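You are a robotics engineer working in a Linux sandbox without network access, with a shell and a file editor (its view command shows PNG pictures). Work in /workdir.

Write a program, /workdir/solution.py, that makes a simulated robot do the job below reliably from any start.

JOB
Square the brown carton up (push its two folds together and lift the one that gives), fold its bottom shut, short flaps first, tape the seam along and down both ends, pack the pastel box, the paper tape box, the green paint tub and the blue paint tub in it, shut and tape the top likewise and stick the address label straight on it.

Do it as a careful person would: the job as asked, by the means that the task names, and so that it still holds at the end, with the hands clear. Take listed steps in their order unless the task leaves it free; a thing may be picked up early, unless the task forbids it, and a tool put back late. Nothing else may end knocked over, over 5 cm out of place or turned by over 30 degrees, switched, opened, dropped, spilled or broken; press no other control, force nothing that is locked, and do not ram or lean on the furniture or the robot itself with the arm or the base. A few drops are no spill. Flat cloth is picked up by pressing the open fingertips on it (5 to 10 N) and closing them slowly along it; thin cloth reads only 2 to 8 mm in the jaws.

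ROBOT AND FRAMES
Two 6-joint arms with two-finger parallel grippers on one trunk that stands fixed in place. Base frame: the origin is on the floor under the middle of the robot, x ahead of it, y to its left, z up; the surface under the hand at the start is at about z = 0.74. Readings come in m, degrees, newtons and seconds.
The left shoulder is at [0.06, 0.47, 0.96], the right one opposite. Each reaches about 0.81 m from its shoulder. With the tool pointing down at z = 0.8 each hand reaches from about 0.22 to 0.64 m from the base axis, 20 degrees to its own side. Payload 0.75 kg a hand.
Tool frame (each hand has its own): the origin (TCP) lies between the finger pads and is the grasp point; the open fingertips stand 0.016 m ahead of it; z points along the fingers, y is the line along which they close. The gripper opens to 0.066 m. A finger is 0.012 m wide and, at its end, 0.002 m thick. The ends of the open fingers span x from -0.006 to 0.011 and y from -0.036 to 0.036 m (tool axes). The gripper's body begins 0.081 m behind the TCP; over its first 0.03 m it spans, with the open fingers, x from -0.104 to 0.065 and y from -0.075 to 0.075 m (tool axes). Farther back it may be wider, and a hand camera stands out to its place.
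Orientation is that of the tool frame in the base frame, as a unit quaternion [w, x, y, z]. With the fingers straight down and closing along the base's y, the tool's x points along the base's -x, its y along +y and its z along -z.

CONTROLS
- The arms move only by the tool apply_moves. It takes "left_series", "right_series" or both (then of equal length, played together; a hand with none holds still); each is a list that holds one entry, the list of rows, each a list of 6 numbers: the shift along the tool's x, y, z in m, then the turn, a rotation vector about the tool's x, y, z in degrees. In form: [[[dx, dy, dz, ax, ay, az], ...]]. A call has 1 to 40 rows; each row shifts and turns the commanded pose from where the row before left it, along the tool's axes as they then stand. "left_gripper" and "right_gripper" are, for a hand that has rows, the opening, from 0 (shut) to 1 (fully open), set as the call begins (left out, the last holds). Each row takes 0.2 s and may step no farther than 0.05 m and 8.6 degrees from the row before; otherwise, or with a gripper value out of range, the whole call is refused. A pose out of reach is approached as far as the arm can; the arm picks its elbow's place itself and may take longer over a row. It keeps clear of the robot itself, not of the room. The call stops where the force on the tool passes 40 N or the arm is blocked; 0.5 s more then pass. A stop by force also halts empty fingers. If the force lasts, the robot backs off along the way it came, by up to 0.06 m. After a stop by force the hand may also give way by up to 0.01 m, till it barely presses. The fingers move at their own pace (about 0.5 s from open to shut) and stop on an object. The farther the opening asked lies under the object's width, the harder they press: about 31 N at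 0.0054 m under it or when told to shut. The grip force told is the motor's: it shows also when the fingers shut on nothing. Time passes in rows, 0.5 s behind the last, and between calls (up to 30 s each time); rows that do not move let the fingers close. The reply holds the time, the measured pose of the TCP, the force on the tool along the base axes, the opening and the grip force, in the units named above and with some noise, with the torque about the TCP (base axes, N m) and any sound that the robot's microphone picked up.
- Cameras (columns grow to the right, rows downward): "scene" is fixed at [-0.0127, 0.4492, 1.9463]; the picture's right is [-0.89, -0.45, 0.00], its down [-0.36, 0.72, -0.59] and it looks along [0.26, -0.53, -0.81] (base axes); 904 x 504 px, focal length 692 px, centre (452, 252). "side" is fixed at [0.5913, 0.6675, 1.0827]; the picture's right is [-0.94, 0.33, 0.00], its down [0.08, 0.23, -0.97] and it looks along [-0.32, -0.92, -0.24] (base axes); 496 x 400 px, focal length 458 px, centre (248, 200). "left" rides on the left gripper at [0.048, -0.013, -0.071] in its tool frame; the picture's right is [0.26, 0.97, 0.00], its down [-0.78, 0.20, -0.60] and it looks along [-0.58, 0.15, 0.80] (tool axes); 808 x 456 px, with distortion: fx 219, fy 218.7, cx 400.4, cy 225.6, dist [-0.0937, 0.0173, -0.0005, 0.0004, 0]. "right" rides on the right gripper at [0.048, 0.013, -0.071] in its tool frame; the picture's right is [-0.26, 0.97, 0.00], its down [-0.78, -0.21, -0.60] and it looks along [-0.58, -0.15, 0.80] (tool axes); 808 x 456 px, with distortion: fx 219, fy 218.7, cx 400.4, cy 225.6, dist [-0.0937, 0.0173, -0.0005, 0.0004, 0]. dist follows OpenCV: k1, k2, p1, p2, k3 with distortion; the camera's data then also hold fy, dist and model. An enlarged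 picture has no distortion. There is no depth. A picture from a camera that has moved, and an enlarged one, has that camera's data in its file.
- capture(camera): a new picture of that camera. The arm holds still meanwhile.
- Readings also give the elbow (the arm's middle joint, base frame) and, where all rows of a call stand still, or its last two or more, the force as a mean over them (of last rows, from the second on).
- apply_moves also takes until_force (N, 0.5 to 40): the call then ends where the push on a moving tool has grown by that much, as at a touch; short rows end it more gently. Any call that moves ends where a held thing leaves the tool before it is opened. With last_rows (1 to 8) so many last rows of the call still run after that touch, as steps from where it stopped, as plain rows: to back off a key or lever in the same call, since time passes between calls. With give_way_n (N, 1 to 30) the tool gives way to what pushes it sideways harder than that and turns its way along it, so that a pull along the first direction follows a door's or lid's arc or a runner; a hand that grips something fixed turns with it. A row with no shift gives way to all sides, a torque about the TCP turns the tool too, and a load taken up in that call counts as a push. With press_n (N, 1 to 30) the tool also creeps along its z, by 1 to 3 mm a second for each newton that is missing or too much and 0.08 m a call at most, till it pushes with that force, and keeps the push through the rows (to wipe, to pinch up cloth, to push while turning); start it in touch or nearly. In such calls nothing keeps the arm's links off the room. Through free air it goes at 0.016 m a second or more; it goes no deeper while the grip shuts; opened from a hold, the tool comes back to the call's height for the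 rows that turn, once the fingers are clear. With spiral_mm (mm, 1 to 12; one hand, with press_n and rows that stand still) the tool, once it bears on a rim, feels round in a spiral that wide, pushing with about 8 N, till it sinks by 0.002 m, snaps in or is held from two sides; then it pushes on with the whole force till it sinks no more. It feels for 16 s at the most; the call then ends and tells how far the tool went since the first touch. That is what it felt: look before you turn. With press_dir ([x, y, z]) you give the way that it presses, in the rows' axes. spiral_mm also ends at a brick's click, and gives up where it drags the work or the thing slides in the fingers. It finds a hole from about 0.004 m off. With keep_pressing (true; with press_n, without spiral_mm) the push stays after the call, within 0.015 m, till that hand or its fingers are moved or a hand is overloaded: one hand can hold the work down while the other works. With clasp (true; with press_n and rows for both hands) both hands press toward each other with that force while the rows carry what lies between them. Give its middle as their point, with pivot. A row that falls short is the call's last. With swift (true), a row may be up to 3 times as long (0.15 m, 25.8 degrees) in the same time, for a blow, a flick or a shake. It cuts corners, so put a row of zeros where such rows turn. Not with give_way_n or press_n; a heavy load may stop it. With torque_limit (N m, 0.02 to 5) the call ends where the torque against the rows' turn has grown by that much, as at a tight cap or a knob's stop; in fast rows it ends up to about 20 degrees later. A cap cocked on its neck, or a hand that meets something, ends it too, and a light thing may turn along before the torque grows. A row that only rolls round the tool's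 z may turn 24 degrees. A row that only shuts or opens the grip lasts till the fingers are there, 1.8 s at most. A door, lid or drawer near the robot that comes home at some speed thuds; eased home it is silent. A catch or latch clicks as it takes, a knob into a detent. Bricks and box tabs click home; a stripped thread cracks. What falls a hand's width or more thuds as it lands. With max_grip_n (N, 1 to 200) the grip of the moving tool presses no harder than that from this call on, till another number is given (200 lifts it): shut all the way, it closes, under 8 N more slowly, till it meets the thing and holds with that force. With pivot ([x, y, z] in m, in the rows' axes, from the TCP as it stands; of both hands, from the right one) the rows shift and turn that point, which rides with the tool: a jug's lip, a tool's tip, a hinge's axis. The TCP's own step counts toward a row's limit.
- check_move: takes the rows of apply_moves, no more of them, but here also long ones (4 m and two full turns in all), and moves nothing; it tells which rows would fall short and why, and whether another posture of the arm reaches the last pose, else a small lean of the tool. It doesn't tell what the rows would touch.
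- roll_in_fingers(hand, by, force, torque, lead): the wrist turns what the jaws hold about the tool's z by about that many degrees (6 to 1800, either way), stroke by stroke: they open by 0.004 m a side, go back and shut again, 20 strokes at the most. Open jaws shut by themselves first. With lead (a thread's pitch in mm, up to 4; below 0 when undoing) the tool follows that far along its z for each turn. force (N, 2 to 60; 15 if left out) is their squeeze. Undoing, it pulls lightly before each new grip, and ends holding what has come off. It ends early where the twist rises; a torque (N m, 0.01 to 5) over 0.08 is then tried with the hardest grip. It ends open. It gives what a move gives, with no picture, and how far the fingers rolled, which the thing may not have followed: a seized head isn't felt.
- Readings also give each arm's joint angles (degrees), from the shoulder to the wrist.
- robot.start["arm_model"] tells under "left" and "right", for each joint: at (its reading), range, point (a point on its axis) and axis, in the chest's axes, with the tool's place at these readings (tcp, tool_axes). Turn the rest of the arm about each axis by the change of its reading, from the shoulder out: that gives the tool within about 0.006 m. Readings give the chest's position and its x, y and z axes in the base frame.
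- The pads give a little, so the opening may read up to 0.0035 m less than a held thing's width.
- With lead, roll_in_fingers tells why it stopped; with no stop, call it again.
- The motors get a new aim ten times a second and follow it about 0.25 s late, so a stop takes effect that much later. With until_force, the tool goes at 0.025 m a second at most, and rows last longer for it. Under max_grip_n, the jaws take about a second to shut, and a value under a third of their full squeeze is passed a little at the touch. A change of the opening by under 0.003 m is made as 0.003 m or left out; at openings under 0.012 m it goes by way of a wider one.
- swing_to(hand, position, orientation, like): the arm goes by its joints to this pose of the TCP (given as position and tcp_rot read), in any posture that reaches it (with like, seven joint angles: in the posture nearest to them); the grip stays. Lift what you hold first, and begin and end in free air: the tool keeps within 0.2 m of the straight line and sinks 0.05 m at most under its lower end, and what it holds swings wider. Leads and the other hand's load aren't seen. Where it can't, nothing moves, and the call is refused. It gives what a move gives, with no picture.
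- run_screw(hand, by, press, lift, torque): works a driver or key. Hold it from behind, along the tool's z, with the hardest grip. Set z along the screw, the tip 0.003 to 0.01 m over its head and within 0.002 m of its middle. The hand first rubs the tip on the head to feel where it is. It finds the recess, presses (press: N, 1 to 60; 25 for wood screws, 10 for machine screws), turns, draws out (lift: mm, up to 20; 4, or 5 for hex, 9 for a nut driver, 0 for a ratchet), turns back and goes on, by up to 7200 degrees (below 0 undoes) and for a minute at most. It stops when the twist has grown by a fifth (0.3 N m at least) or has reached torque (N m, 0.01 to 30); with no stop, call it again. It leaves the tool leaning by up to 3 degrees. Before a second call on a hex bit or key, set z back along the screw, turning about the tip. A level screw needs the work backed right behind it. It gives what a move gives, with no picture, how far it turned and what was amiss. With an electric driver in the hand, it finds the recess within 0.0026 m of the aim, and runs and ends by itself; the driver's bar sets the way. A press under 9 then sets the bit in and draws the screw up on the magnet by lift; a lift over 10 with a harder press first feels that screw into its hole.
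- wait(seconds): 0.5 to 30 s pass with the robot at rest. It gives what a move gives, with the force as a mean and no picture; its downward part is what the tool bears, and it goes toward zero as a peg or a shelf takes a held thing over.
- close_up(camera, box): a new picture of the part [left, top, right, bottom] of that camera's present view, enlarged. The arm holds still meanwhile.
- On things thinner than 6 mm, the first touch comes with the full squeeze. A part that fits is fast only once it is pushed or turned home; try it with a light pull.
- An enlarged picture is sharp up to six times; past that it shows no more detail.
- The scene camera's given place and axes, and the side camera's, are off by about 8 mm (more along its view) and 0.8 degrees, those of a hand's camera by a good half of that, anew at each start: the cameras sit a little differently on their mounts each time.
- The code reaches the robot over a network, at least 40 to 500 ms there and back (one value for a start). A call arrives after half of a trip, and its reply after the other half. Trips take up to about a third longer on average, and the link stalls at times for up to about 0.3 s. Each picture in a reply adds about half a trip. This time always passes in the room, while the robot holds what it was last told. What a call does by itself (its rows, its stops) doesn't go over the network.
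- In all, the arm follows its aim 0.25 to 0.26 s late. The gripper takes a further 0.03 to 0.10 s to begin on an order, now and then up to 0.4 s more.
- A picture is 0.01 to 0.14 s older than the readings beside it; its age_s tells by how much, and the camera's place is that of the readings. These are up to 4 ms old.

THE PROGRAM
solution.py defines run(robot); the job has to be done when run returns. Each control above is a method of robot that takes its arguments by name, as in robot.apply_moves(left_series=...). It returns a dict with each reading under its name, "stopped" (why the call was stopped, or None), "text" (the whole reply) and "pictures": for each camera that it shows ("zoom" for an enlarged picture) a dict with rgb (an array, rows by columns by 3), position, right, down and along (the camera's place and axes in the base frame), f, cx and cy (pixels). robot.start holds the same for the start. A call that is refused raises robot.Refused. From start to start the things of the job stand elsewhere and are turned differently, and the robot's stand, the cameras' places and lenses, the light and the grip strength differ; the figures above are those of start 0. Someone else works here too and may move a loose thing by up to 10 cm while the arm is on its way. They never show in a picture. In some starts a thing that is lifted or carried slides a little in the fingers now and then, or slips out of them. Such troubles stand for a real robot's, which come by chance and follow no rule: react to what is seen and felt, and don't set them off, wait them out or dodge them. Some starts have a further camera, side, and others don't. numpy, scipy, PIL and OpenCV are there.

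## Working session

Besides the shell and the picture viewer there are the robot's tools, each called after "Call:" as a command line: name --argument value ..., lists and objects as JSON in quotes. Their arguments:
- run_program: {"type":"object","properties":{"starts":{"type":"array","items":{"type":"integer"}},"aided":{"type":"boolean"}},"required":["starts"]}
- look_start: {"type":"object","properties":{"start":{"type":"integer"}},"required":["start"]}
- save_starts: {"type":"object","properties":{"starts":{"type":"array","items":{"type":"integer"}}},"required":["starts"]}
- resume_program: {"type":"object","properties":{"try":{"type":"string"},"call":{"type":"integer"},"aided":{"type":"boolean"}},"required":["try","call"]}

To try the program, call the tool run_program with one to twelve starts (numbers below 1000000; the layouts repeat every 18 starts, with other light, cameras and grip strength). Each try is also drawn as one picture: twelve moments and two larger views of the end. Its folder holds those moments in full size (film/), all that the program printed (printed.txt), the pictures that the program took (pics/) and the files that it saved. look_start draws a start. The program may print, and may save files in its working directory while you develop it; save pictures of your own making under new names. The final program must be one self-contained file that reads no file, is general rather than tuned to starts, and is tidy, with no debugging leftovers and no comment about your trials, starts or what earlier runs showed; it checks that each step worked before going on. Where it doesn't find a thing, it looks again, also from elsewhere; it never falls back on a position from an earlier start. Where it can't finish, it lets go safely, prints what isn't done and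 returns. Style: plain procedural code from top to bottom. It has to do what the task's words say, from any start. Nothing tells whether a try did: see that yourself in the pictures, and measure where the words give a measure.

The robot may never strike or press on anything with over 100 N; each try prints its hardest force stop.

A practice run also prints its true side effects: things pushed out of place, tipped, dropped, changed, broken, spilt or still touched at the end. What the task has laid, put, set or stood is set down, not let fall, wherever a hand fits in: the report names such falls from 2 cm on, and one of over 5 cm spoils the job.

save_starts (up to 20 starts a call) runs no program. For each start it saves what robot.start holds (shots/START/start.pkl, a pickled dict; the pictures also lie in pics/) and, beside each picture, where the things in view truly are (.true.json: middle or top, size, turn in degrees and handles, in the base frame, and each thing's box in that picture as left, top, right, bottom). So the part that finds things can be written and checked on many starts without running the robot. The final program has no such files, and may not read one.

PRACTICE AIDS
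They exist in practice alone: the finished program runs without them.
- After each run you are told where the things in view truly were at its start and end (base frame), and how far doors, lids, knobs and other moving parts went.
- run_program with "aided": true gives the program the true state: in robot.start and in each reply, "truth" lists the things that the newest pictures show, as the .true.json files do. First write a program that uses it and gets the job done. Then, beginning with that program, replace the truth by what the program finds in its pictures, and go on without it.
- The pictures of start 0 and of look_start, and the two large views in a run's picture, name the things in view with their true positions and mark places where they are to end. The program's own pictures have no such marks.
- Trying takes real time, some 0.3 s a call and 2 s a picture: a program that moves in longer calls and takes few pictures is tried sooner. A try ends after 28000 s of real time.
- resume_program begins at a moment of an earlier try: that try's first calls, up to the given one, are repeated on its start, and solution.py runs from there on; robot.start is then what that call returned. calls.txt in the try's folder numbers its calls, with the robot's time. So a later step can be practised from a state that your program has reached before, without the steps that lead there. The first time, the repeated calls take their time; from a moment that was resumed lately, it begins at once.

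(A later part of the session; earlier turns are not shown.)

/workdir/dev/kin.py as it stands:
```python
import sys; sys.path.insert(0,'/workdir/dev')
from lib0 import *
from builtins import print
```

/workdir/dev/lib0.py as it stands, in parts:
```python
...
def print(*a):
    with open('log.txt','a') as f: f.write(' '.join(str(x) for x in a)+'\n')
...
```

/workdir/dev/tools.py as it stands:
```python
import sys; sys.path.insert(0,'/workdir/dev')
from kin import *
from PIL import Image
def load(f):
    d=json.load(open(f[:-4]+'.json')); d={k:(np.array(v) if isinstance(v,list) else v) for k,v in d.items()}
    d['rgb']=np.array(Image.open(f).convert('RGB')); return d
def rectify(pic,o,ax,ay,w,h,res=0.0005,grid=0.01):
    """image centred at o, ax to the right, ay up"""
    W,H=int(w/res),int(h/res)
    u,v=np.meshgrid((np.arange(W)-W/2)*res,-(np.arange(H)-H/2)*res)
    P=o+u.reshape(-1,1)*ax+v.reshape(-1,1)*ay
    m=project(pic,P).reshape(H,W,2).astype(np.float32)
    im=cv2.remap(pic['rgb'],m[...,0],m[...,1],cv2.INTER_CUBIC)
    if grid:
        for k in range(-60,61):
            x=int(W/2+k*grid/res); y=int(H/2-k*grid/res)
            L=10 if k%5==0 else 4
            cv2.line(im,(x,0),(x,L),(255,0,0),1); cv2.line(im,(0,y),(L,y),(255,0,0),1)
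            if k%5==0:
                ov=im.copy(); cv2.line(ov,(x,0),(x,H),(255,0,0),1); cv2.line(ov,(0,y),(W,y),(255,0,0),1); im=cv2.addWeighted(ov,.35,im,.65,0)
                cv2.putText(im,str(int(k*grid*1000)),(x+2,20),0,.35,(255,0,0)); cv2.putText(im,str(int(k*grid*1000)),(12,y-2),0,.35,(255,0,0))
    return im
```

```bash
cd /workdir; for r in 019 020 021 032 033 034 035; do echo "#### $r"; d=$(ls -d runs/${r}_* | head -1); echo $d; cut -c1-170 $d/log.txt | head -40; done
```

```text
#### 019
runs/019_start7
 29 2.3s l 291,-6,786 e -2,5,-5 F -5,8,6 g 0.0 q 58,35,105,77,18,-8
 30  l 293,-9,747 e -1,2,3 F -8,18,19 g 0.0 q 58,42,104,95,18,-27
   >> stopped in row 10 (right hand): the force on the tool passed its limit at 52 N (the readin []
time_s: 63.8
left_position: [0.2984, -0.007, 0.7466]
left_tcp_rot: [0.017, -0.045, 0.938, -0.344]
left_wrist_force: [0.4, 6.3, 7.0]
left_wrist_torque: [0.15, 0.02, 0.12]
left_finger_gap: 0.0
left_gripper_force: 25.3
left_joint angles: [57.1, 41.6, 0.0, 103.5, 96.3, 17.5, -28.2]
left_elbow: [0.1919, 0.266, 1.145]
right_position: [0.3183, -0.3607, 0.7703]
right_tcp_rot: [-0.016, -0.028, 0.999, 0.028]
right_wrist_force: [-1.7, -22.4, -9.7]
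right_wrist_torque: [0.08, -0.47, -0.21]
right_finger_gap: 0.0
right_gripper_force: 0.1
right_joint angles: [20.3, 15.7, 0.0, 135.6, 7.5, 29.7, 10.3]
right_elbow: [0.19, -0.422, 1.233]
right joints allow a turn about the tool's z of: [160.0, -180.0]
chest position: [-0.0001, 0.0001, 0.9599]
chest axes: [[1.0, 0.0, 0.0002], [0.0, 1.0, 0.0], [-0.0002, 0.0, 1.0]]
stops so far: 1, the hardest at 52 N
lam 40 -90 rl 5 20 F -2,-22,-10 318,-361,770 lw 2.0 tilt 2 [0.317, -0.117, 0.746]
   >> stopped in row 10 (right hand): the force on the tool passed its limit at 54 N (the readin []
lam 40 -90 rl 12 20 F -3,-21,-10 322,-360,772 lw 2.0 tilt 3 [0.323, -0.115, 0.746]
   >> stopped in row 10 (right hand): the force on the tool passed its limit at 50 N (the readin []
lam 40 -90 rl 5 12 F -4,-15,-9 318,-361,772 lw 2.0 tilt 2 [0.322, -0.115, 0.746]
 44 0.9s l 290,-4,773 e -4,7,-19 F 2,-1,-5 g 0.0 q 58,37,104,76,18,-16
 45  l 292,-9,748 e -2,3,4 F -7,16,20 g 0.0 q 58,41,104,96,17,-37
   >> stopped in row 10 (right hand): the force on the tool passed its limit at 49 N (the readin []
lam 40 -80 rl 5 20 F -2,-23,-10 319,-364,771 lw 2.0 tilt 2 [0.322, -0.118, 0.746]
   >> stopped in row 9 (right hand): the force on the tool passed its limit at 56 N (the reading []
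lam 40 -80 rl 12 20 F -2,-22,-8 321,-363,772 lw 8.6 tilt 0 [0.325, -0.116, 0.742]
   >> stopped in row 10 (right hand): the force on the tool passed its limit at 52 N (the readin []
lam 40 -80 rl 5 12 F -3,-16,-10 318,-364,772 lw 2.0 tilt 2 [0.326, -0.115, 0.746]
 59 0.8s l 291,-3,774 e -3,8,-18 F -1,2,-3 g 0.0 q 58,37,104,77,18,-27
 60  l 292,-9,749 e -2,2,5 F -8,18,22 g 0.0 q 58,41,104,96,17,-47
   >> stopped in row 10 (right hand): the force on the tool passed its limit at 51 N (the readin []
#### 020
runs/020_start4
136  l 353,97,1084 e 3,-3,-16 F 8,-7,-2 g 0.0 q 30,6,117,107,64,-125
#### 021
runs/021_start7
 30  l 291,-4,757 e -2,5,-5 F -4,9,7 g 0.0 q 57,40,106,98,19,-55
   >> stopped in row 7 (left hand): the force on the tool changed by as much as was asked; the c []
 31 touch stopped in row l 292,-4,749 e 0,0,0 F -1,1,-1 g 0.0 q 57,41,105,101,19,-58
t the tool's z of: [120.0, -170.0]
chest position: [0.0001, 0.0001, 0.9599]
chest axes: [[1.0, 0.0, 0.0], [0.0, 1.0, 0.0], [0.0, 0.0, 1.0]]
stopped in row 7 (left hand): the force on the tool changed by as much as was asked; the commanded pose now lies on the row's line, as far along as the tool got
 33  r 327,-393,764 e 0,-1,0 F 3,-1,5 g 0.0 q 8,17,138,27,28,-21
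   >> stopped in row 7 (right hand): the force on the tool changed by as much as was asked; the  []
 34 touch stopped in row r 326,-393,755 e 0,0,0 F 3,-1,4 g 0.0 q 8,19,138,28,26,-23
 35  r 319,-374,755 e -5,-1,-4 F 1,0,-6 g 0.0 q 12,19,138,28,27,-19
 36 stop r 316,-353,781 e -8,20,-8 F -2,-24,-7 g 0.0 q 17,14,137,22,31,-6
 36  r 316,-353,781 e 0,0,0 F -2,-24,-7 g 0.0 q 17,14,137,22,31,-6
      C opened front [0.322, -0.111, 0.742] yaw -87 tilt 0 | in [0.277, -0.113, 0.814] | lw 12.2
 37  r 321,-337,823 e 0,2,3 F -4,-20,-3 g 0.0 q 19,6,135,19,37,-1
      C R 30 front [0.324, -0.111, 0.742] yaw -86 tilt 0 | in [0.279, -0.114, 0.814] | lw 31.3
 38  r 321,-313,856 e 1,4,6 F -5,-16,1 g 0.0 q 24,2,132,17,43,6
      C R 45 front [0.324, -0.111, 0.742] yaw -86 tilt 0 | in [0.28, -0.115, 0.814] | lw 48.5
 39  r 319,-280,879 e 0,8,7 F 0,-8,-1 g 0.0 q 29,0,128,15,46,14
      C R 60 front [0.324, -0.112, 0.743] yaw -86 tilt 1 | in [0.28, -0.116, 0.815] | lw 65.5
 40  r 313,-244,895 e -4,10,9 F -10,-9,-1 g 0.0 q 36,1,124,14,49,21
      C R 75 front [0.323, -0.113, 0.745] yaw -87 tilt 0 | in [0.278, -0.115, 0.817] | lw 80.7
      C rest front [0.321, -0.119, 0.742] yaw -86 tilt 0 | in [0.277, -0.121, 0.813] | fT 1.2 | lw 28.5
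MARK a 42
 45  l 311,6,771 e -2,4,-6 F -4,6,8 g 66.1 q 50,46,112,135,50,-163
 47  r 324,-232,864 e -5,-4,-5 F -10,-7,2 g 66.1 q 27,7,128,43,42,-99
      C over 90 front [0.321, -0.119, 0.742] yaw -86 tilt 0 | in [0.277, -0.121, 0.813] | fT 1.2 | lw 28.5
      C rest front [0.321, -0.119, 0.742] yaw -86 tilt 0 | in [0.277, -0.121, 0.813] | fT 1.2 | lw 28.5
 49  r 322,-212,863 e -5,-4,-4 F -9,-7,2 g 66.1 q 30,8,126,44,40,-96
      C over 100 front [0.321, -0.119, 0.742] yaw -86 tilt 0 | in [0.277, -0.121, 0.813] | fT 1.2 | lw 28.5
      C rest front [0.321, -0.119, 0.742] yaw -86 tilt 0 | in [0.277, -0.121, 0.813] | fT 1.2 | lw 28.5
 51  r 322,-196,859 e -4,-3,-5 F -9,-8,2 g 66.1 q 33,10,125,44,39,-94
      C over 108 front [0.321, -0.119, 0.742] yaw -86 tilt 0 | in [0.277, -0.121, 0.813] | fT 1.2 | lw 28.5
      C rest front [0.321, -0.119, 0.742] yaw -86 tilt 0 | in [0.277, -0.121, 0.813] | fT 1.2 | lw 28.5
 53  r 320,-183,852 e -5,-5,-5 F -9,-7,3 g 66.1 q 35,12,124,45,38,-94
      C over 116 front [0.321, -0.119, 0.742] yaw -86 tilt 0 | in [0.277, -0.121, 0.813] | fT 1.2 | lw 28.5
      C rest front [0.321, -0.119, 0.742] yaw -86 tilt 0 | in [0.277, -0.121, 0.813] | fT 1.2 | lw 28.5
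 55  r 320,-169,844 e -5,-5,-5 F -8,-8,2 g 66.1 q 37,14,122,46,36,-93
      C over 124 front [0.321, -0.119, 0.742] yaw -86 tilt 0 | in [0.277, -0.121, 0.813] | fT 1.2 | lw 28.5
      C rest front [0.321, -0.119, 0.742] yaw -86 tilt 0 | in [0.277, -0.121, 0.813] | fT 1.2 | lw 28.5
#### 032
runs/032_start7
      C over 85 2s front [0.325, -0.114, 0.768] yaw -88 tilt 15 | in [0.281, -0.135, 0.837] | lw 104.6 | rw 104.6
      C   back front [0.325, -0.113, 0.768] yaw -88 tilt 15 | in [0.282, -0.134, 0.837] | fT 1.1 | lw 72.0 | rw 72.0
      C   5s front [0.325, -0.113, 0.768] yaw -88 tilt 15 | in [0.281, -0.134, 0.837] | fT 1.1 | lw 71.6 | rw 71.6
 57  r 338,-304,841 e 2,15,10 F 4,2,2 g 0.0 q 31,8,126,0,45,27
      C over 95 2s front [0.326, -0.115, 0.777] yaw -88 tilt 12 | in [0.28, -0.131, 0.846] | lw 114.1 | rw 114.1
      C   back front [0.326, -0.113, 0.768] yaw -88 tilt 15 | in [0.282, -0.134, 0.837] | fT 1.1 | lw 72.9 | rw 72.9
      C   5s front [0.326, -0.113, 0.768] yaw -88 tilt 15 | in [0.282, -0.134, 0.837] | fT 1.1 | lw 72.6 | rw 72.6
 62  r 337,-303,841 e 2,16,9 F 4,3,2 g 0.0 q 31,8,126,0,44,27
      C over 105 2s front [0.326, -0.115, 0.775] yaw -87 tilt 13 | in [0.282, -0.132, 0.845] | fT 1.1 | lw 124.6 | rw 124.6
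      C   back front [0.326, -0.113, 0.768] yaw -87 tilt 15 | in [0.282, -0.134, 0.837] | fT 1.1 | lw 73.0 | rw 73.0
      C   5s front [0.326, -0.113, 0.768] yaw -87 tilt 15 | in [0.282, -0.134, 0.837] | fT 1.1 | lw 72.7 | rw 72.7
 67  r 338,-302,841 e 2,17,9 F 3,3,3 g 0.0 q 31,8,126,0,44,27
      C over 105 15s front [0.326, -0.113, 0.77] yaw -87 tilt 15 | in [0.282, -0.134, 0.839] | lw 124.8 | rw 124.8
      C   back front [0.326, -0.113, 0.768] yaw -87 tilt 15 | in [0.283, -0.134, 0.837] | fT 1.1 | lw 72.8 | rw 72.8
      C   5s front [0.326, -0.113, 0.768] yaw -87 tilt 15 | in [0.283, -0.134, 0.837] | fT 1.1 | lw 72.7 | rw 72.7
 72  r 337,-302,841 e 1,17,9 F 5,4,1 g 0.0 q 31,8,126,0,45,27
      C over 112 15s front [0.327, -0.113, 0.769] yaw -87 tilt 16 | in [0.284, -0.135, 0.838] | fT 1.1 | lw 132.1 | rw 132.1
      C   back front [0.327, -0.113, 0.768] yaw -87 tilt 15 | in [0.283, -0.134, 0.837] | fT 1.1 | lw 80.4 | rw 80.4
      C   5s front [0.327, -0.113, 0.768] yaw -87 tilt 15 | in [0.283, -0.134, 0.837] | fT 1.1 | lw 80.3 | rw 80.3
 77  r 335,-291,848 e 0,16,5 F 7,5,-2 g 0.0 q 33,8,124,0,47,29
   >> stopped in row 8 (left hand): the force on the tool passed its limit at 40 N (the readings []
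      C free front [0.33, -0.12, 0.76] yaw -88 tilt 11 | in [0.286, -0.135, 0.831] | fT 1.1 | lw 79.4 | rw 79.4
      C 20s front [0.33, -0.12, 0.76] yaw -88 tilt 11 | in [0.286, -0.135, 0.831] | fT 1.1 | lw 79.4 | rw 79.4
MARK c 84
#### 033
runs/033_start7
 61  r 345,-313,905 e -2,-1,-4 F 12,8,0 g 0.0 q 29,1,120,-1,57,26
      C released front [0.338, -0.256, 0.761] yaw -86 tilt 11 | in [0.293, -0.245, 0.831] | lw 102.1 | rw 102.1
 62  l 295,68,771 e -4,-5,-4 F 5,-8,-8 g 0.0 q 45,41,125,134,54,-93
      C down front [0.337, -0.257, 0.761] yaw -87 tilt 11 | in [0.293, -0.246, 0.831] | fT 1.1 | lw 102.1 | rw 102.1
      C free front [0.337, -0.257, 0.761] yaw -87 tilt 11 | in [0.292, -0.246, 0.831] | fT 1.1 | lw 102.0 | rw 102.0
MARK a 67
[ 56.27756936  57.79380116  85.05779537 143.2923536   58.72620883 -68.84087069] [-23.38117682  46.4073718  121.5541029   64.12259014  95.31756778 -79.18397276]
   >> stopped in row 5 (right hand): the force on the tool passed its limit at 49 N (the reading []
 70 stop l 326,-110,822 e -4,8,-8 F 7,-10,-12 g 66.1 q 56,57,87,142,58,-68
 70 stop r 346,-402,856 e 2,-5,26 F 4,-1,2 g 66.1 q -24,42,123,64,98,-78
 73 fine -1,-1,-1 l 330,-134,829 e 3,-1,22 F -8,10,8 g 66.1 q 57,60,80,143,56,-68
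   >> stopped in row 2 (right hand): the force on the tool passed its limit at 48 N (the reading []
   >> stopped in row 2 (right hand): the force on the tool passed its limit at 48 N (the reading []
   >> stopped in row 2 (right hand): the force on the tool passed its limit at 49 N (the reading []
   >> stopped in row 2 (right hand): the force on the tool passed its limit at 41 N (the reading []
 77 fine 9,-9,24 r 353,-392,854 e 0,0,0 F -2,2,5 g 66.1 q -22,42,123,66,96,-81
      C near front [0.296, -0.247, 0.742] yaw -90 tilt 0 | in [0.251, -0.247, 0.813] | fT 1.1 | lw 86.1 | rw 86.1
MARK b 78
 79 stop l 336,-152,838 e 7,-16,8 F -7,16,7 g 65.4 q 58,61,75,142,53,-65
 79 stop r 355,-379,852 e 2,13,-2 F 6,-9,-1 g 65.7 q -20,42,124,69,95,-82
 79  l 336,-152,838 e 0,0,0 F -7,16,7 g 65.4 q 58,61,75,142,53,-65
 79  r 355,-379,852 e 0,0,0 F 6,-9,-1 g 65.7 q -20,42,124,69,95,-82
time_s: 175.0
left_position: [0.3362, -0.1515, 0.8375]
left_tcp_rot: [-0.017, 0.02, -0.704, 0.709]
left_wrist_force: [-8.7, 23.0, 8.6]
left_mean force: [-6.8, 15.7, 6.93]
left_wrist_torque: [0.04, 0.15, -0.15]
left_finger_gap: 0.0654
left_gripper_force: 0.0
left_joint angles: [57.8, 61.1, 0.0, 75.1, 142.4, 53.2, -64.8]
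left_elbow: [0.215, 0.223, 1.0529]
right_position: [0.3553, -0.3791, 0.8519]
right_tcp_rot: [0.026, -0.039, 0.707, 0.706]
right_wrist_force: [7.4, -13.6, -2.9]
right_mean force: [5.63, -9.21, -1.36]
right_wrist_torque: [-0.08, 0.07, 0.12]
right_finger_gap: 0.0657
right_gripper_force: 0.0
right_joint angles: [-20.0, 42.0, 0.0, 123.8, 69.4, 95.0, -82.1]
#### 034
runs/034_start7
 54  r 328,-162,865 e 0,9,13 F -9,-16,3 g 0.0 q 50,18,104,-1,56,46
      C over front [0.324, -0.115, 0.77] yaw -89 tilt 17 | in [0.28, -0.136, 0.839] | fT 1.1 | lw 133.3 | rw 133.3
      C held front [0.325, -0.115, 0.771] yaw -88 tilt 17 | in [0.281, -0.138, 0.839] | fT 1.1 | lw 135.0 | rw 135.0
      C   back front [0.324, -0.113, 0.768] yaw -88 tilt 15 | in [0.281, -0.134, 0.837] | fT 1.1 | lw 83.0 | rw 83.0
 58  l 285,64,771 e -4,-2,-6 F 5,-7,-10 g 0.0 q 47,40,125,134,53,-93
      C down front [0.326, -0.106, 0.742] yaw -87 tilt 0 | in [0.282, -0.108, 0.813] | fT 1.2 | lw 82.2 | rw 82.2
      C free front [0.326, -0.106, 0.742] yaw -87 tilt 0 | in [0.282, -0.108, 0.813] | fT 1.2 | lw 82.2 | rw 82.2
MARK a 62
 65  l 318,26,825 e -1,4,-5 F -5,5,7 g 66.1 q 45,48,115,136,77,-78
 65  r 332,-259,828 e -2,-1,-2 F -8,-1,8 g 66.1 q 2,46,129,89,90,-84
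 69 fine -1,0,-4 l 319,7,826 e -4,4,-18 F -2,2,-2 g 66.1 q 47,49,112,138,75,-77
 73 fine 0,0,-1 r 333,-243,829 e -3,1,-12 F 7,3,-13 g 66.1 q 6,45,129,93,89,-84
      C near front [0.326, -0.106, 0.742] yaw -87 tilt 0 | in [0.282, -0.108, 0.813] | fT 1.2 | lw 82.2 | rw 82.2
MARK b 73
 74 stop l 330,-4,832 e 7,-7,-12 F -4,13,4 g 66.1 q 47,49,110,139,74,-77
 74 stop r 335,-234,831 e -1,10,-10 F 4,-8,-10 g 65.7 q 7,45,129,96,89,-84
 74  l 330,-4,832 e 0,0,0 F -4,13,4 g 66.1 q 47,49,110,139,74,-77
 74  r 335,-234,831 e 0,0,0 F 4,-8,-10 g 65.7 q 7,45,129,96,89,-84
      C clasp front [0.333, -0.119, 0.743] yaw -89 tilt 0 | in [0.289, -0.12, 0.814] | fT 1.2 | lw 90.3 | rw 90.3
MARK c 75
 76 carry None l 332,-5,889 e 0,0,0 F 7,6,-16 g 66.1 q 47,38,113,137,66,-71
 76 carry None r 338,-232,911 e 0,0,0 F 9,-16,-8 g 66.1 q 8,28,134,96,88,-72
      C  front [0.335, -0.118, 0.812] yaw -88 tilt 7 | in [0.29, -0.111, 0.883] | fT 1.2 | lw 82.4 | rw 82.4
 78 carry None l 346,-4,893 e 0,0,0 F -9,17,6 g 66.1 q 44,40,108,130,69,22
 78 carry None r 346,-233,909 e 0,0,0 F -9,-12,5 g 66.1 q 7,28,131,93,87,20
      C  front [0.265, -0.12, 0.924] yaw -89 tilt 89 | in [0.336, -0.12, 0.969] | fT 1.2 | lw 90.3 | rw 90.3
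MARK d 79
#### 035
runs/035_start7
 80 carry stopped in row 8 (left hand): the force on the tool passed its limit at 40 N (the readings are from after the stop); the commanded pose is now the measured one 
 80 carry stopped in row 8 (left hand): the force on the tool passed its limit at 40 N (the readings are from after the stop); the commanded pose is now the measured one 
      B  342,-120,874 yaw -91 tilt 90 lw 92.8 | B l0 r0 f? b0 | T l0 r? f1 b0
 81  l 350,30,852 e -2,-6,1 F 6,-10,-3 g 66.1 q 40,47,110,128,78,18
 81  r 349,-273,849 e 2,1,0 F 4,2,-2 g 66.1 q 0,40,127,85,89,11
      B set 343,-123,861 yaw -91 tilt 90 lw 91.5 | B l0 r0 f? b0 | T l0 r? f1 b0
      B free 343,-123,861 yaw -91 tilt 90 lw 91.5 | B l0 r0 f0 b0 | T l0 r? f? b0
MARK a 83
 89 fine 1,-2,1 l 347,1,978 e 0,0,-11 F 5,-6,2 g 0.0 q 52,23,78,22,56,43
 91 fine 1,0,-1 r 344,-249,976 e -3,-3,-7 F -9,-4,-4 g 0.0 q 23,-5,118,32,59,9
 92  l 349,-34,965 e 3,7,-6 F -10,18,-1 g 0.0 q 54,30,69,20,58,47
 92  r 343,-212,966 e -1,-6,-5 F -9,-12,-1 g 0.0 q 30,-2,116,31,55,14
      B fold 30 0s 343,-120,861 yaw -91 tilt 90 lw 90.2 | B l23 r24 f0 b0 | T l0 r? f? b0
      B    rest 344,-121,861 yaw -90 tilt 90 lw 89.5 | B l8 r8 f0 b0 | T l0 r? f? b0
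 94  l 349,-53,950 e 4,4,0 F -8,14,3 g 0.0 q 56,34,66,20,56,48
 94  r 343,-191,949 e -2,-3,-1 F -6,-4,7 g 0.0 q 32,2,115,33,51,15
      B fold 60 0s 344,-120,861 yaw -90 tilt 90 lw 89.3 | B l52 r54 f0 b0 | T l0 r? f? b1
      B    rest 344,-120,861 yaw -90 tilt 90 lw 89.2 | B l24 r25 f0 b0 | T l0 r? f? b0
 96  l 347,-62,930 e 1,-1,4 F 3,-4,9 g 0.0 q 56,36,67,21,53,47
 96  r 345,-183,930 e 1,2,4 F 4,3,10 g 0.0 q 33,4,116,35,47,12
      B fold 90 0s 347,-121,861 yaw -89 tilt 90 lw 88.1 | B l78 r79 f0 b0 | T l0 r? f? b2
      B    rest 344,-121,861 yaw -89 tilt 90 lw 88.1 | B l40 r40 f0 b0 | T l0 r? f? b0
 98  l 346,-61,928 e 1,0,2 F 1,0,8 g 0.0 q 56,36,67,20,53,47
 98  r 345,-184,929 e 1,1,3 F 3,3,10 g 0.0 q 33,4,117,35,47,12
      B fold 90 10s 348,-121,861 yaw -89 tilt 90 lw 87.4 | B l85 r82 f0 b0 | T l0 r? f? b1
      B    rest 346,-120,861 yaw -89 tilt 90 lw 87.5 | B l49 r48 f0 b0 | T l0 r? f2 b?
101  l 344,-58,912 e -1,-2,0 F 4,-7,7 g 0.0 q 56,36,70,22,50,46
101  r 343,-186,916 e -1,4,4 F 2,5,9 g 0.0 q 33,5,118,37,45,10
      B fold 110 0s 348,-121,861 yaw -89 tilt 90 lw 87.4 | B l102 r96 f0 b0 | T l0 r? f2 b?
      B    rest 346,-120,861 yaw -89 tilt 90 lw 87.6 | B l54 r52 f0 b0 | T l0 r? f2 b?
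103  l 344,-51,898 e -2,-1,-6 F 5,-10,6 g 0.0 q 56,36,72,22,49,44
103  r 343,-192,906 e -1,4,3 F 4,6,8 g 0.0 q 32,6,120,38,44,7
      B fold 125 0s 348,-122,861 yaw -89 tilt 90 lw 87.3 | B l126 r111 f0 b0 | T l0 r? f2 b?
      B    rest 346,-121,861 yaw -89 tilt 90 lw 87.5 | B l64 r59 f0 b0 | T l0 r? f2 b?
105  l 344,-51,898 e -2,-1,-6 F 5,-8,6 g 0.0 q 56,36,72,22,49,44
105  r 343,-192,907 e -1,4,3 F 3,5,9 g 0.0 q 32,6,120,38,44,7
      B fold 125 10s 348,-122,861 yaw -89 tilt 90 lw 87.3 | B l127 r115 f0 b0 | T l0 r? f2 b?
      B    rest 347,-121,861 yaw -89 tilt 90 lw 87.3 | B l76 r68 f0 b0 | T l0 r? f2 b?
      B 20s 347,-121,861 yaw -89 tilt 90 lw 87.3 | B l76 r68 f0 b0 | T l0 r? f2 b?
MARK b 110
```

```bash
cd /workdir; ls runs/021_start7/pics runs/031_start7/pics runs/034_start7/pics | head -60; cut -c1-150 runs/031_start7/log.txt | head -30; cat dev/vis0.py
```

```text
runs/021_start7/pics:
035_scene.json
035_scene.png
055_scene.json
055_scene.png
078_scene.json
078_scene.png

runs/031_start7/pics:
072_zoom.json
072_zoom.png
079_zoom.json
079_zoom.png
090_scene.json
090_scene.png
093_scene.json
093_scene.png

runs/034_start7/pics:
072_zoom.json
072_zoom.png
082_scene.json
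082_scene.png
099_scene.json
099_scene.png
101_scene.json
101_scene.png
103_scene.json
103_scene.png
 51  r 337,-249,881 e 1,10,15 F -10,-10,5 g 0.0 q 39,8,117,0,53,34
      C 74 front [0.323, -0.113, 0.743] yaw -86 tilt 1 | in [0.279, -0.117, 0.815] | lw 79.8 | rw 79.8
 52  l 292,-6,791 e 0,-1,-1 F 4,-5,-1 g 0.0 q 53,41,114,134,44,-85
      C left up front [0.326, -0.115, 0.768] yaw -87 tilt 15 | in [0.282, -0.136, 0.837] | lw 94.7 | rw 94.7
MARK a 53
 54  r 335,-223,881 e 1,11,13 F -7,-10,0 g 0.0 q 42,10,113,0,55,38
      C over 85 front [0.326, -0.114, 0.768] yaw -87 tilt 16 | in [0.282, -0.135, 0.838] | lw 105.1 | rw 105.1
 55  r 331,-200,878 e -1,11,12 F -7,-11,1 g 0.0 q 45,13,110,0,55,40
      C over 95 front [0.325, -0.114, 0.769] yaw -88 tilt 16 | in [0.281, -0.135, 0.838] | lw 115.1 | rw 115.1
 56  r 329,-177,871 e -2,11,11 F -7,-12,-1 g 0.0 q 48,16,107,-1,56,43
      C over 105 front [0.324, -0.114, 0.769] yaw -88 tilt 16 | in [0.28, -0.135, 0.838] | lw 124.9 | rw 124.9
 57  r 330,-159,864 e 1,6,14 F -10,-18,5 g 0.0 q 50,19,104,-1,56,45
      C over 115 front [0.326, -0.114, 0.772] yaw -88 tilt 17 | in [0.282, -0.137, 0.84] | fT 1.1 | lw 135.0 | rw 135.0
   >> stopped in row 6 (right hand): the force on the tool passed its limit at 40 N (the reading []
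 58 stop r 338,-153,863 e 11,-7,27 F 6,6,2 g 0.0 q 50,21,101,-2,57,47
      C over 125 front [0.334, -0.109, 0.771] yaw -88 tilt 17 | in [0.29, -0.131, 0.84] | fT 1.1 | lw 135.0 | rw 135.0
MARK b 59
      C held front [0.333, -0.108, 0.77] yaw -87 tilt 17 | in [0.29, -0.131, 0.839] | fT 1.1 | lw 133.6 | rw 133.6
 60 held l 301,2,790 e -2,-1,-1 F 0,2,-1 g 0.0 q 52,41,114,136,44,-86
 60 held r 338,-154,864 e 0,-2,1 F 2,1,2 g 0.0 q 50,20,101,-2,57,47
 61  r 334,-159,861 e 5,6,11 F 12,13,11 g 0.0 q 49,19,104,0,55,44
      C back 115 front [0.329, -0.117, 0.768] yaw -87 tilt 15 | in [0.285, -0.138, 0.837] | fT 1.1 | lw 135.0 | rw 135.0
 62  r 329,-181,861 e -1,7,3 F 8,14,4 g 0.0 q 47,17,108,0,55,42
      C back 105 front [0.323, -0.135, 0.75] yaw -85 tilt 5 | in [0.279, -0.144, 0.822] | lw 123.9 | rw 123.9
 63  r 332,-204,865 e 0,7,3 F 8,12,7 g 0.0 q 44,14,111,1,54,39
      C back 95 front [0.325, -0.149, 0.742] yaw -85 tilt 0 | in [0.28, -0.153, 0.813] | lw 114.8 | rw 114.8
 64  r 334,-227,867 e 1,8,5 F 8,13,9 g 0.0 q 41,12,114,1,53,37
      C back 85 front [0.327, -0.165, 0.742] yaw -86 tilt 0 | in [0.283, -0.169, 0.813] | lw 111.7 | rw 111.7
 65  r 335,-248,868 e 0,10,9 F 8,14,15 g 0.0 q 38,9,117,1,52,34
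      C back 75 front [0.329, -0.185, 0.742] yaw -87 tilt 0 | in [0.285, -0.188, 0.814] | lw 111.2 | rw 111.2
import sys,pickle,glob; sys.path.insert(0,'/workdir/dev')
from tools import *
import builtins; print=builtins.print
from scipy.optimize import least_squares
from scipy.ndimage import map_coordinates
HALF=0.0018
def panels(shear,flaps):
    """(corner, side, side, normal) of walls and flaps; x long side, y front to back, z toward the top flaps. flaps: [bottom 4, top 4] front,right,back,left"""
    e=V(*cs(shear),0); C=[-0.1*X-0.07*e,0.1*X-0.07*e,0.1*X+0.07*e,-0.1*X+0.07*e]; out=[]
    for i in range(4):
        a,b=C[i],C[(i+1)%4]; t=(b-a)/np.linalg.norm(b-a); n=np.cross(t,Z); h=0.047 if i%2 else 0.0505
        a=a+HALF*n; b=b+HALF*n
        out.append((a-h*Z,b-a,2*h*Z,n))
        for s,ang in ((-1,flaps[i]),(1,flaps[4+i])):
            co,si=cs(ang)
            out.append((a+0.0025*t+s*h*Z,b-a-0.005*t,0.0703*(s*co*Z-si*n),co*n+s*si*Z))
    return out
def rims(pan,R,p,step=0.012):
    """points along the rims of both faces and their directions"""
    P=[];T=[];K=[]
    for k,(o,a,b,n) in enumerate(pan):
        for s in (-HALF,HALF):
            for q,d in ((o,a),(o+a,b),(o+a+b,-a),(o+b,-b)):
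                m=int(round(np.linalg.norm(d)/step)); P.append(q+s*n+d*(np.arange(m)[:,None]+0.5)/m); T.append(np.tile(d/np.linalg.norm(d),(m,1))); K+=[k]*m
    return np.vstack(P)@R.T+p,np.vstack(T)@R.T,np.array(K)
def tan_of(pic):
    im=cv2.GaussianBlur(pic['rgb'],(0,0),0.7).astype(np.float32)
    tot=im.sum(2); ch=im/(tot[...,None]+1)
    grey=(tot>250)&(tot<740)&(np.abs(ch-1/3).max(2)<0.05)
    w=np.median(im[grey],0); im*=w.mean()/w
    return (im[...,0]-im[...,2])/(im.sum(2)+40),im.mean(2)
def outline(pic,P,T,K):
    uv=project(pic,P); t=project(pic,P+0.001*T)-uv; n=np.c_[t[:,1],-t[:,0]]/(np.linalg.norm(t,axis=1)[:,None]+1e-9)
    d=P-pic['position']; ok=d@pic['along']>0.3*np.linalg.norm(d,axis=1)
    H,W=pic['rgb'].shape[:2]; m=np.zeros((H,W),np.uint8)
    for k in np.unique(K):
        i=(K==k)&ok
        for sl in (slice(0,(K==k).sum()//2),slice((K==k).sum()//2,None)):
            q=uv[K==k][sl][ok[K==k][sl]]
            if len(q)>2: cv2.fillPoly(m,[np.int32(np.clip(q,-3000,3000)*8)],1,shift=3)
    at=lambda q:map_coordinates(m,[q[:,1],q[:,0]],order=0,cval=1)
    a,b=at(uv+2*n),at(uv-2*n); n[a>0]*=-1
    return np.flatnonzero(ok&(a!=b)&(at(uv+5*n)==0)),uv,n,m
def search(tan,lum,uv,n,r):
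    s=np.arange(-r-3,r+3.1,0.5); q=uv[:,None]+s[None,:,None]*n[:,None]
    g=lambda im:map_coordinates(im,[q[...,1],q[...,0]],order=1,cval=np.nan)
    t=np.clip(g(tan),0.0,0.2); l=g(lum)
    k=np.r_[np.ones(6),0,-np.ones(6)]/6
    sc=np.nan_to_num(np.stack([t[:,i:i+13]@k for i in range(len(s)-12)],1))
    sc*=(l[:,12:]>0.55*l[:,:-12])&(l[:,12:]>60)
    i=(sc*(1-0.3*np.abs(s[6:-6])/r)).argmax(1); j=np.arange(len(uv)); i=np.clip(i,1,sc.shape[1]-2)
    a,b,c=sc[j,i-1],sc[j,i],sc[j,i+1]
    off=s[6:-6][i]+0.5*np.clip((a-c)/(2*(a-2*b+c)-1e-9),-.5,.5)
    return off,b>0.06
def moved(pic,x):
    R=Rot.from_rotvec(x[:3]).as_matrix()
    return dict(pic,position=pic['position']+x[3:],right=R@pic['right'],down=R@pic['down'],along=R@pic['along'])
```

```bash
cd /workdir; cat dev/cal.py; cat dev/cal3.py; cat dev/tools.py; cat dev/kin1.py; python3 - <<'E'
import pickle
d=pickle.load(open('shots/7/start.pkl','rb'))
print(d.keys()); 
for c,p in d['pictures'].items(): print(c,{k:(v if k!='rgb' else v.shape) for k,v in p.items()})
E
```

```text
def run(robot):
    begin(robot); rng=np.random.default_rng(1); D=[]
    T=S['truth']; c=np.array(T['brown carton']['centre']) if 'brown carton' in T else V(0.38,-0.15,0.74)
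    for h in ('right','left'):
        o='left' if h=='right' else 'right'
        jump(o,shoulder(o)+V(0.28,0,0.08),aim(0,10))
        n=0
        while n<22:
            p=V(rng.uniform(0.2,0.45),rng.uniform(-0.4,0.0) if h=='right' else rng.uniform(-0.12,0.2),rng.uniform(0.95,1.05))
            R=aim(azim(h,p)+rng.uniform(-70,70),rng.uniform(-10,60),rng.choice([0,0,90,-90])+rng.uniform(-20,20))
            q=ik(h,p,R,V(0,0,90,0,60,0))
            if not okq(q) or q[2]<55 or abs(q[4])<15 or abs(q[3])>110 or abs(q[5])>150: continue
            s=1 if h=='right' else -1
            e=p+R@V(.048,.013*s,-.071); a=R@V(-.58,-.15*s,.8); d=c-e
            if a@d/np.linalg.norm(d)<0.8: continue
            try: r=jump(h,p,R,q)
            except robot.Refused as ex: print(ex); continue
            dv=rng.normal(size=3); dv*=0.03/np.linalg.norm(dv)
            r=go(h,p+dv,step=0.01,hold=3,quiet=True)
            pic=call('capture',camera=h)
            D.append(dict(h=h,cmd=S['cmd',h],dv=dv,r={k:v for k,v in r.items() if k not in('pictures','truth')},pic={k:v for k,v in pic['pictures'][h].items() if k!='rgb'},truth=pic['truth']))
            n+=1
    pickle.dump(D,open('cal.pkl','wb'))
    for h,o,s in (('left','right',1),):
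        jump('left',V(0.35,0.1,1.1),aim(-90,90,0)); go('left',grip=0,hold=3)
        P=V(0.35,0.13,1.1)
        for ro in (0,-90):
            jump('left',V(0.35,0.0,1.05),aim(-90,90,ro))
            p,R=look_R('right',V(0.2,-0.05,1.05)+V(0,0,0.0),V(0.35,0.03,1.05))
            zoom('scene',V(0.35,0.04,1.05),0.2); zoom('side',V(0.35,0.04,1.05),0.2)
        jump('left',V(0.35,0.0,1.0),aim(-20,0,0)); zoom('side',V(0.35,0.0,1.04),0.16)
        jump('left',V(0.35,0.0,1.0),aim(-110,0,0)); zoom('side',V(0.35,0.0,1.04),0.16)
from vis0 import *
DD=pickle.load(open('/workdir/dev/cal2.pkl','rb'))
def grav(h,q):
    """gravity torque on each joint (sign of the reading), per unit masses"""
    def U(q):
        p,R,pts=fk(h,q); return 9.81*(0.8*(pts[0][2]+pts[1][2])/2+0.75*(pts[1][2]+pts[2][2])/2+0.75*(pts[2]+0.085*R[:,2]+0.005*R[:,0])[2])
    return np.array([-(U(q+0.01*e)-U(q))/np.radians(0.01) for e in np.eye(6)])
def prep(d):
    h=d['h']; r=d['r']; w,x,y,z=r[h+'_tcp_rot']; p=np.array(r[h+'_position']); R=Rot.from_quat([x,y,z,w]).as_matrix()
    q=ik(h,p,R,np.delete(r[h+'_joint angles'],2)); d['q']=q; d['g']=grav(h,q); d['dq']=q-ik(h,*d['cmd'],q)
    c=d['pic']; d['mount']=(R.T@(c['position']-p),R.T@np.c_[c['right'],c['down'],c['along']])
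for run,D in DD.items():
  for h in HANDS:
    E=[d for d in D if d['h']==h and len(d['obs'][0])>100]
    for d in E: prep(d)
    def res(x,full=False):
        out=[]
        for d in E:
            p,R,_=fk(h,d['q']+x[:6]+np.r_[0,x[12:17]]*d['g']+x[17:23]*np.tanh(d['dq']/0.1)+np.r_[0,x[23:28]]*np.tanh(d['g']/0.05))
            m,M=d['mount']; M=R@Rot.from_rotvec(np.radians(x[6:9])).as_matrix()@M
            c=dict(d['pic'],position=p+R@(m+x[9:12]/1000),right=M[:,0],down=M[:,1],along=M[:,2])
            P,t,n=[a[::3] for a in d['obs']]; out.append(((project(c,P)-t)*n).sum(1))
        if full: return [1.48*np.median(np.abs(o)) for o in out]
        return np.r_[np.concatenate(out),x[:6]/3,x[6:9]/.4,x[9:12]/3,x[12:]/1]
    for name,free in (('off',range(12)),('+compl',range(17)),('+gsign',list(range(17))+list(range(23,28))),('+all',range(28))):
        free=list(free)
        def f(y): x=np.zeros(28); x[free]=y; return res(x)
        y=least_squares(f,np.zeros(len(free)),loss='soft_l1',f_scale=0.5).x; x=np.zeros(28); x[free]=y; r=res(x,True)
        print(run[4:],h[0],name,'rms %.2f max %.1f'%(np.median(r),max(r)),'off',x[:6].round(1),'mnt',x[6:9].round(1),x[9:12].round(0),'c',x[12:17].round(2),*(['dir',x[17:23].round(1)] if name=='+all' else []),*(['gs',x[23:].round(1)] if name in('+all','+gsign') else []))
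import sys; sys.path.insert(0,'/workdir/dev')
from kin import *
from PIL import Image
def load(f):
    d=json.load(open(f[:-4]+'.json')); d={k:(np.array(v) if isinstance(v,list) else v) for k,v in d.items()}
    d['rgb']=np.array(Image.open(f).convert('RGB')); return d
def rectify(pic,o,ax,ay,w,h,res=0.0005,grid=0.01):
    """image centred at o, ax to the right, ay up"""
    W,H=int(w/res),int(h/res)
    u,v=np.meshgrid((np.arange(W)-W/2)*res,-(np.arange(H)-H/2)*res)
    P=o+u.reshape(-1,1)*ax+v.reshape(-1,1)*ay
    m=project(pic,P).reshape(H,W,2).astype(np.float32)
    im=cv2.remap(pic['rgb'],m[...,0],m[...,1],cv2.INTER_CUBIC)
    if grid:
        for k in range(-60,61):
            x=int(W/2+k*grid/res); y=int(H/2-k*grid/res)
            L=10 if k%5==0 else 4
            cv2.line(im,(x,0),(x,L),(255,0,0),1); cv2.line(im,(0,y),(L,y),(255,0,0),1)
            if k%5==0:
                ov=im.copy(); cv2.line(ov,(x,0),(x,H),(255,0,0),1); cv2.line(ov,(0,y),(W,y),(255,0,0),1); im=cv2.addWeighted(ov,.35,im,.65,0)
                cv2.putText(im,str(int(k*grid*1000)),(x+2,20),0,.35,(255,0,0)); cv2.putText(im,str(int(k*grid*1000)),(12,y-2),0,.35,(255,0,0))
    return im
import glob
for _f in sorted(glob.glob('/workdir/src/*.py')): exec(compile(open(_f).read(),_f,'exec'))
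for _h in HANDS: S['offset',_h],S['trim',_h],S['load',_h],S['mount',_h]=np.zeros(6),np.zeros(6),0.0,np.zeros(6)
for _h in HANDS: S['push',_h]=np.zeros(3)
np.set_printoptions(suppress=True,linewidth=200)
def ints(v): return 'None' if v is None else ','.join('%d'%round(x) for x in v)
dict_keys(['stopped', 'text', 'time_s', 'left_position', 'left_tcp_rot', 'left_wrist_force', 'left_wrist_torque', 'left_finger_gap', 'left_gripper_force', 'left_joint angles', 'left_elbow', 'right_position', 'right_tcp_rot', 'right_wrist_force', 'right_wrist_torque', 'right_finger_gap', 'right_gripper_force', 'right_joint angles', 'right_elbow', 'chest position', 'chest axes', 'pictures', 'arm_model'])
scene {'position': array([-0.1341,  0.397 ,  1.4906]), 'right': array([-0.7388, -0.6739,  0.    ]), 'down': array([-0.4648,  0.5096, -0.7241]), 'along': array([ 0.488 , -0.535 , -0.6897]), 'f': 692.4, 'cx': 452.0, 'cy': 252.0, 'age_s': 0.064, 'rgb': (504, 904, 3)}
right {'position': array([ 0.3769, -0.2557,  1.042 ]), 'right': array([ 0.2548,  0.967 , -0.0099]), 'down': array([ 0.7813, -0.1998,  0.5913]), 'along': array([ 0.5698, -0.1584, -0.8064]), 'f': 219.0, 'cx': 400.4, 'cy': 225.6, 'fy': 218.7, 'dist': array([-0.0937,  0.0173, -0.0005,  0.0004,  0.    ]), 'model': 'radial', 'age_s': 0.023, 'rgb': (456, 808, 3)}
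left {'position': array([0.2959, 0.0741, 1.1126]), 'right': array([-0.255 ,  0.9669,  0.0114]), 'down': array([0.7807, 0.1989, 0.5924]), 'along': array([ 0.5705,  0.1599, -0.8056]), 'f': 219.0, 'cx': 400.4, 'cy': 225.6, 'fy': 218.7, 'dist': array([-0.0937,  0.0173, -0.0005,  0.0004,  0.    ]), 'model': 'radial', 'age_s': 0.019, 'rgb': (456, 808, 3)}
side {'position': array([0.1723, 0.7568, 1.0781]), 'right': array([-0.9814, -0.1921,  0.    ]), 'down': array([-0.0474,  0.242 , -0.9691]), 'along': array([ 0.1861, -0.9511, -0.2466]), 'f': 549.5, 'cx': 248.0, 'cy': 200.0, 'age_s': 0.087, 'rgb': (400, 496, 3)}
```

```bash
cd /workdir; python3 - <<'E'
from PIL import Image, ImageDraw
M=Image.new('RGB',(452*4,252*5))
for s in range(18):
    im=Image.open('shots/%d/pics/000_scene.png'%s).convert('RGB'); print(s,im.size,end='; '); im=im.resize((452,252),Image.LANCZOS); ImageDraw.Draw(im).text((3,3),str(s),fill='yellow'); M.paste(im,(s%4*452,s//4*252))
M.save('pics/all_scene.png')
E
```

```text
0 (904, 504); 1 (904, 504); 2 (904, 504); 3 (904, 504); 4 (904, 504); 5 (904, 504); 6 (904, 504); 7 (904, 504); 8 (904, 504); 9 (904, 504); 10 (904, 504); 11 (904, 504); 12 (904, 504); 13 (904, 504); 14 (904, 504); 15 (904, 504); 16 (904, 504); 17 (904, 504); 
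```

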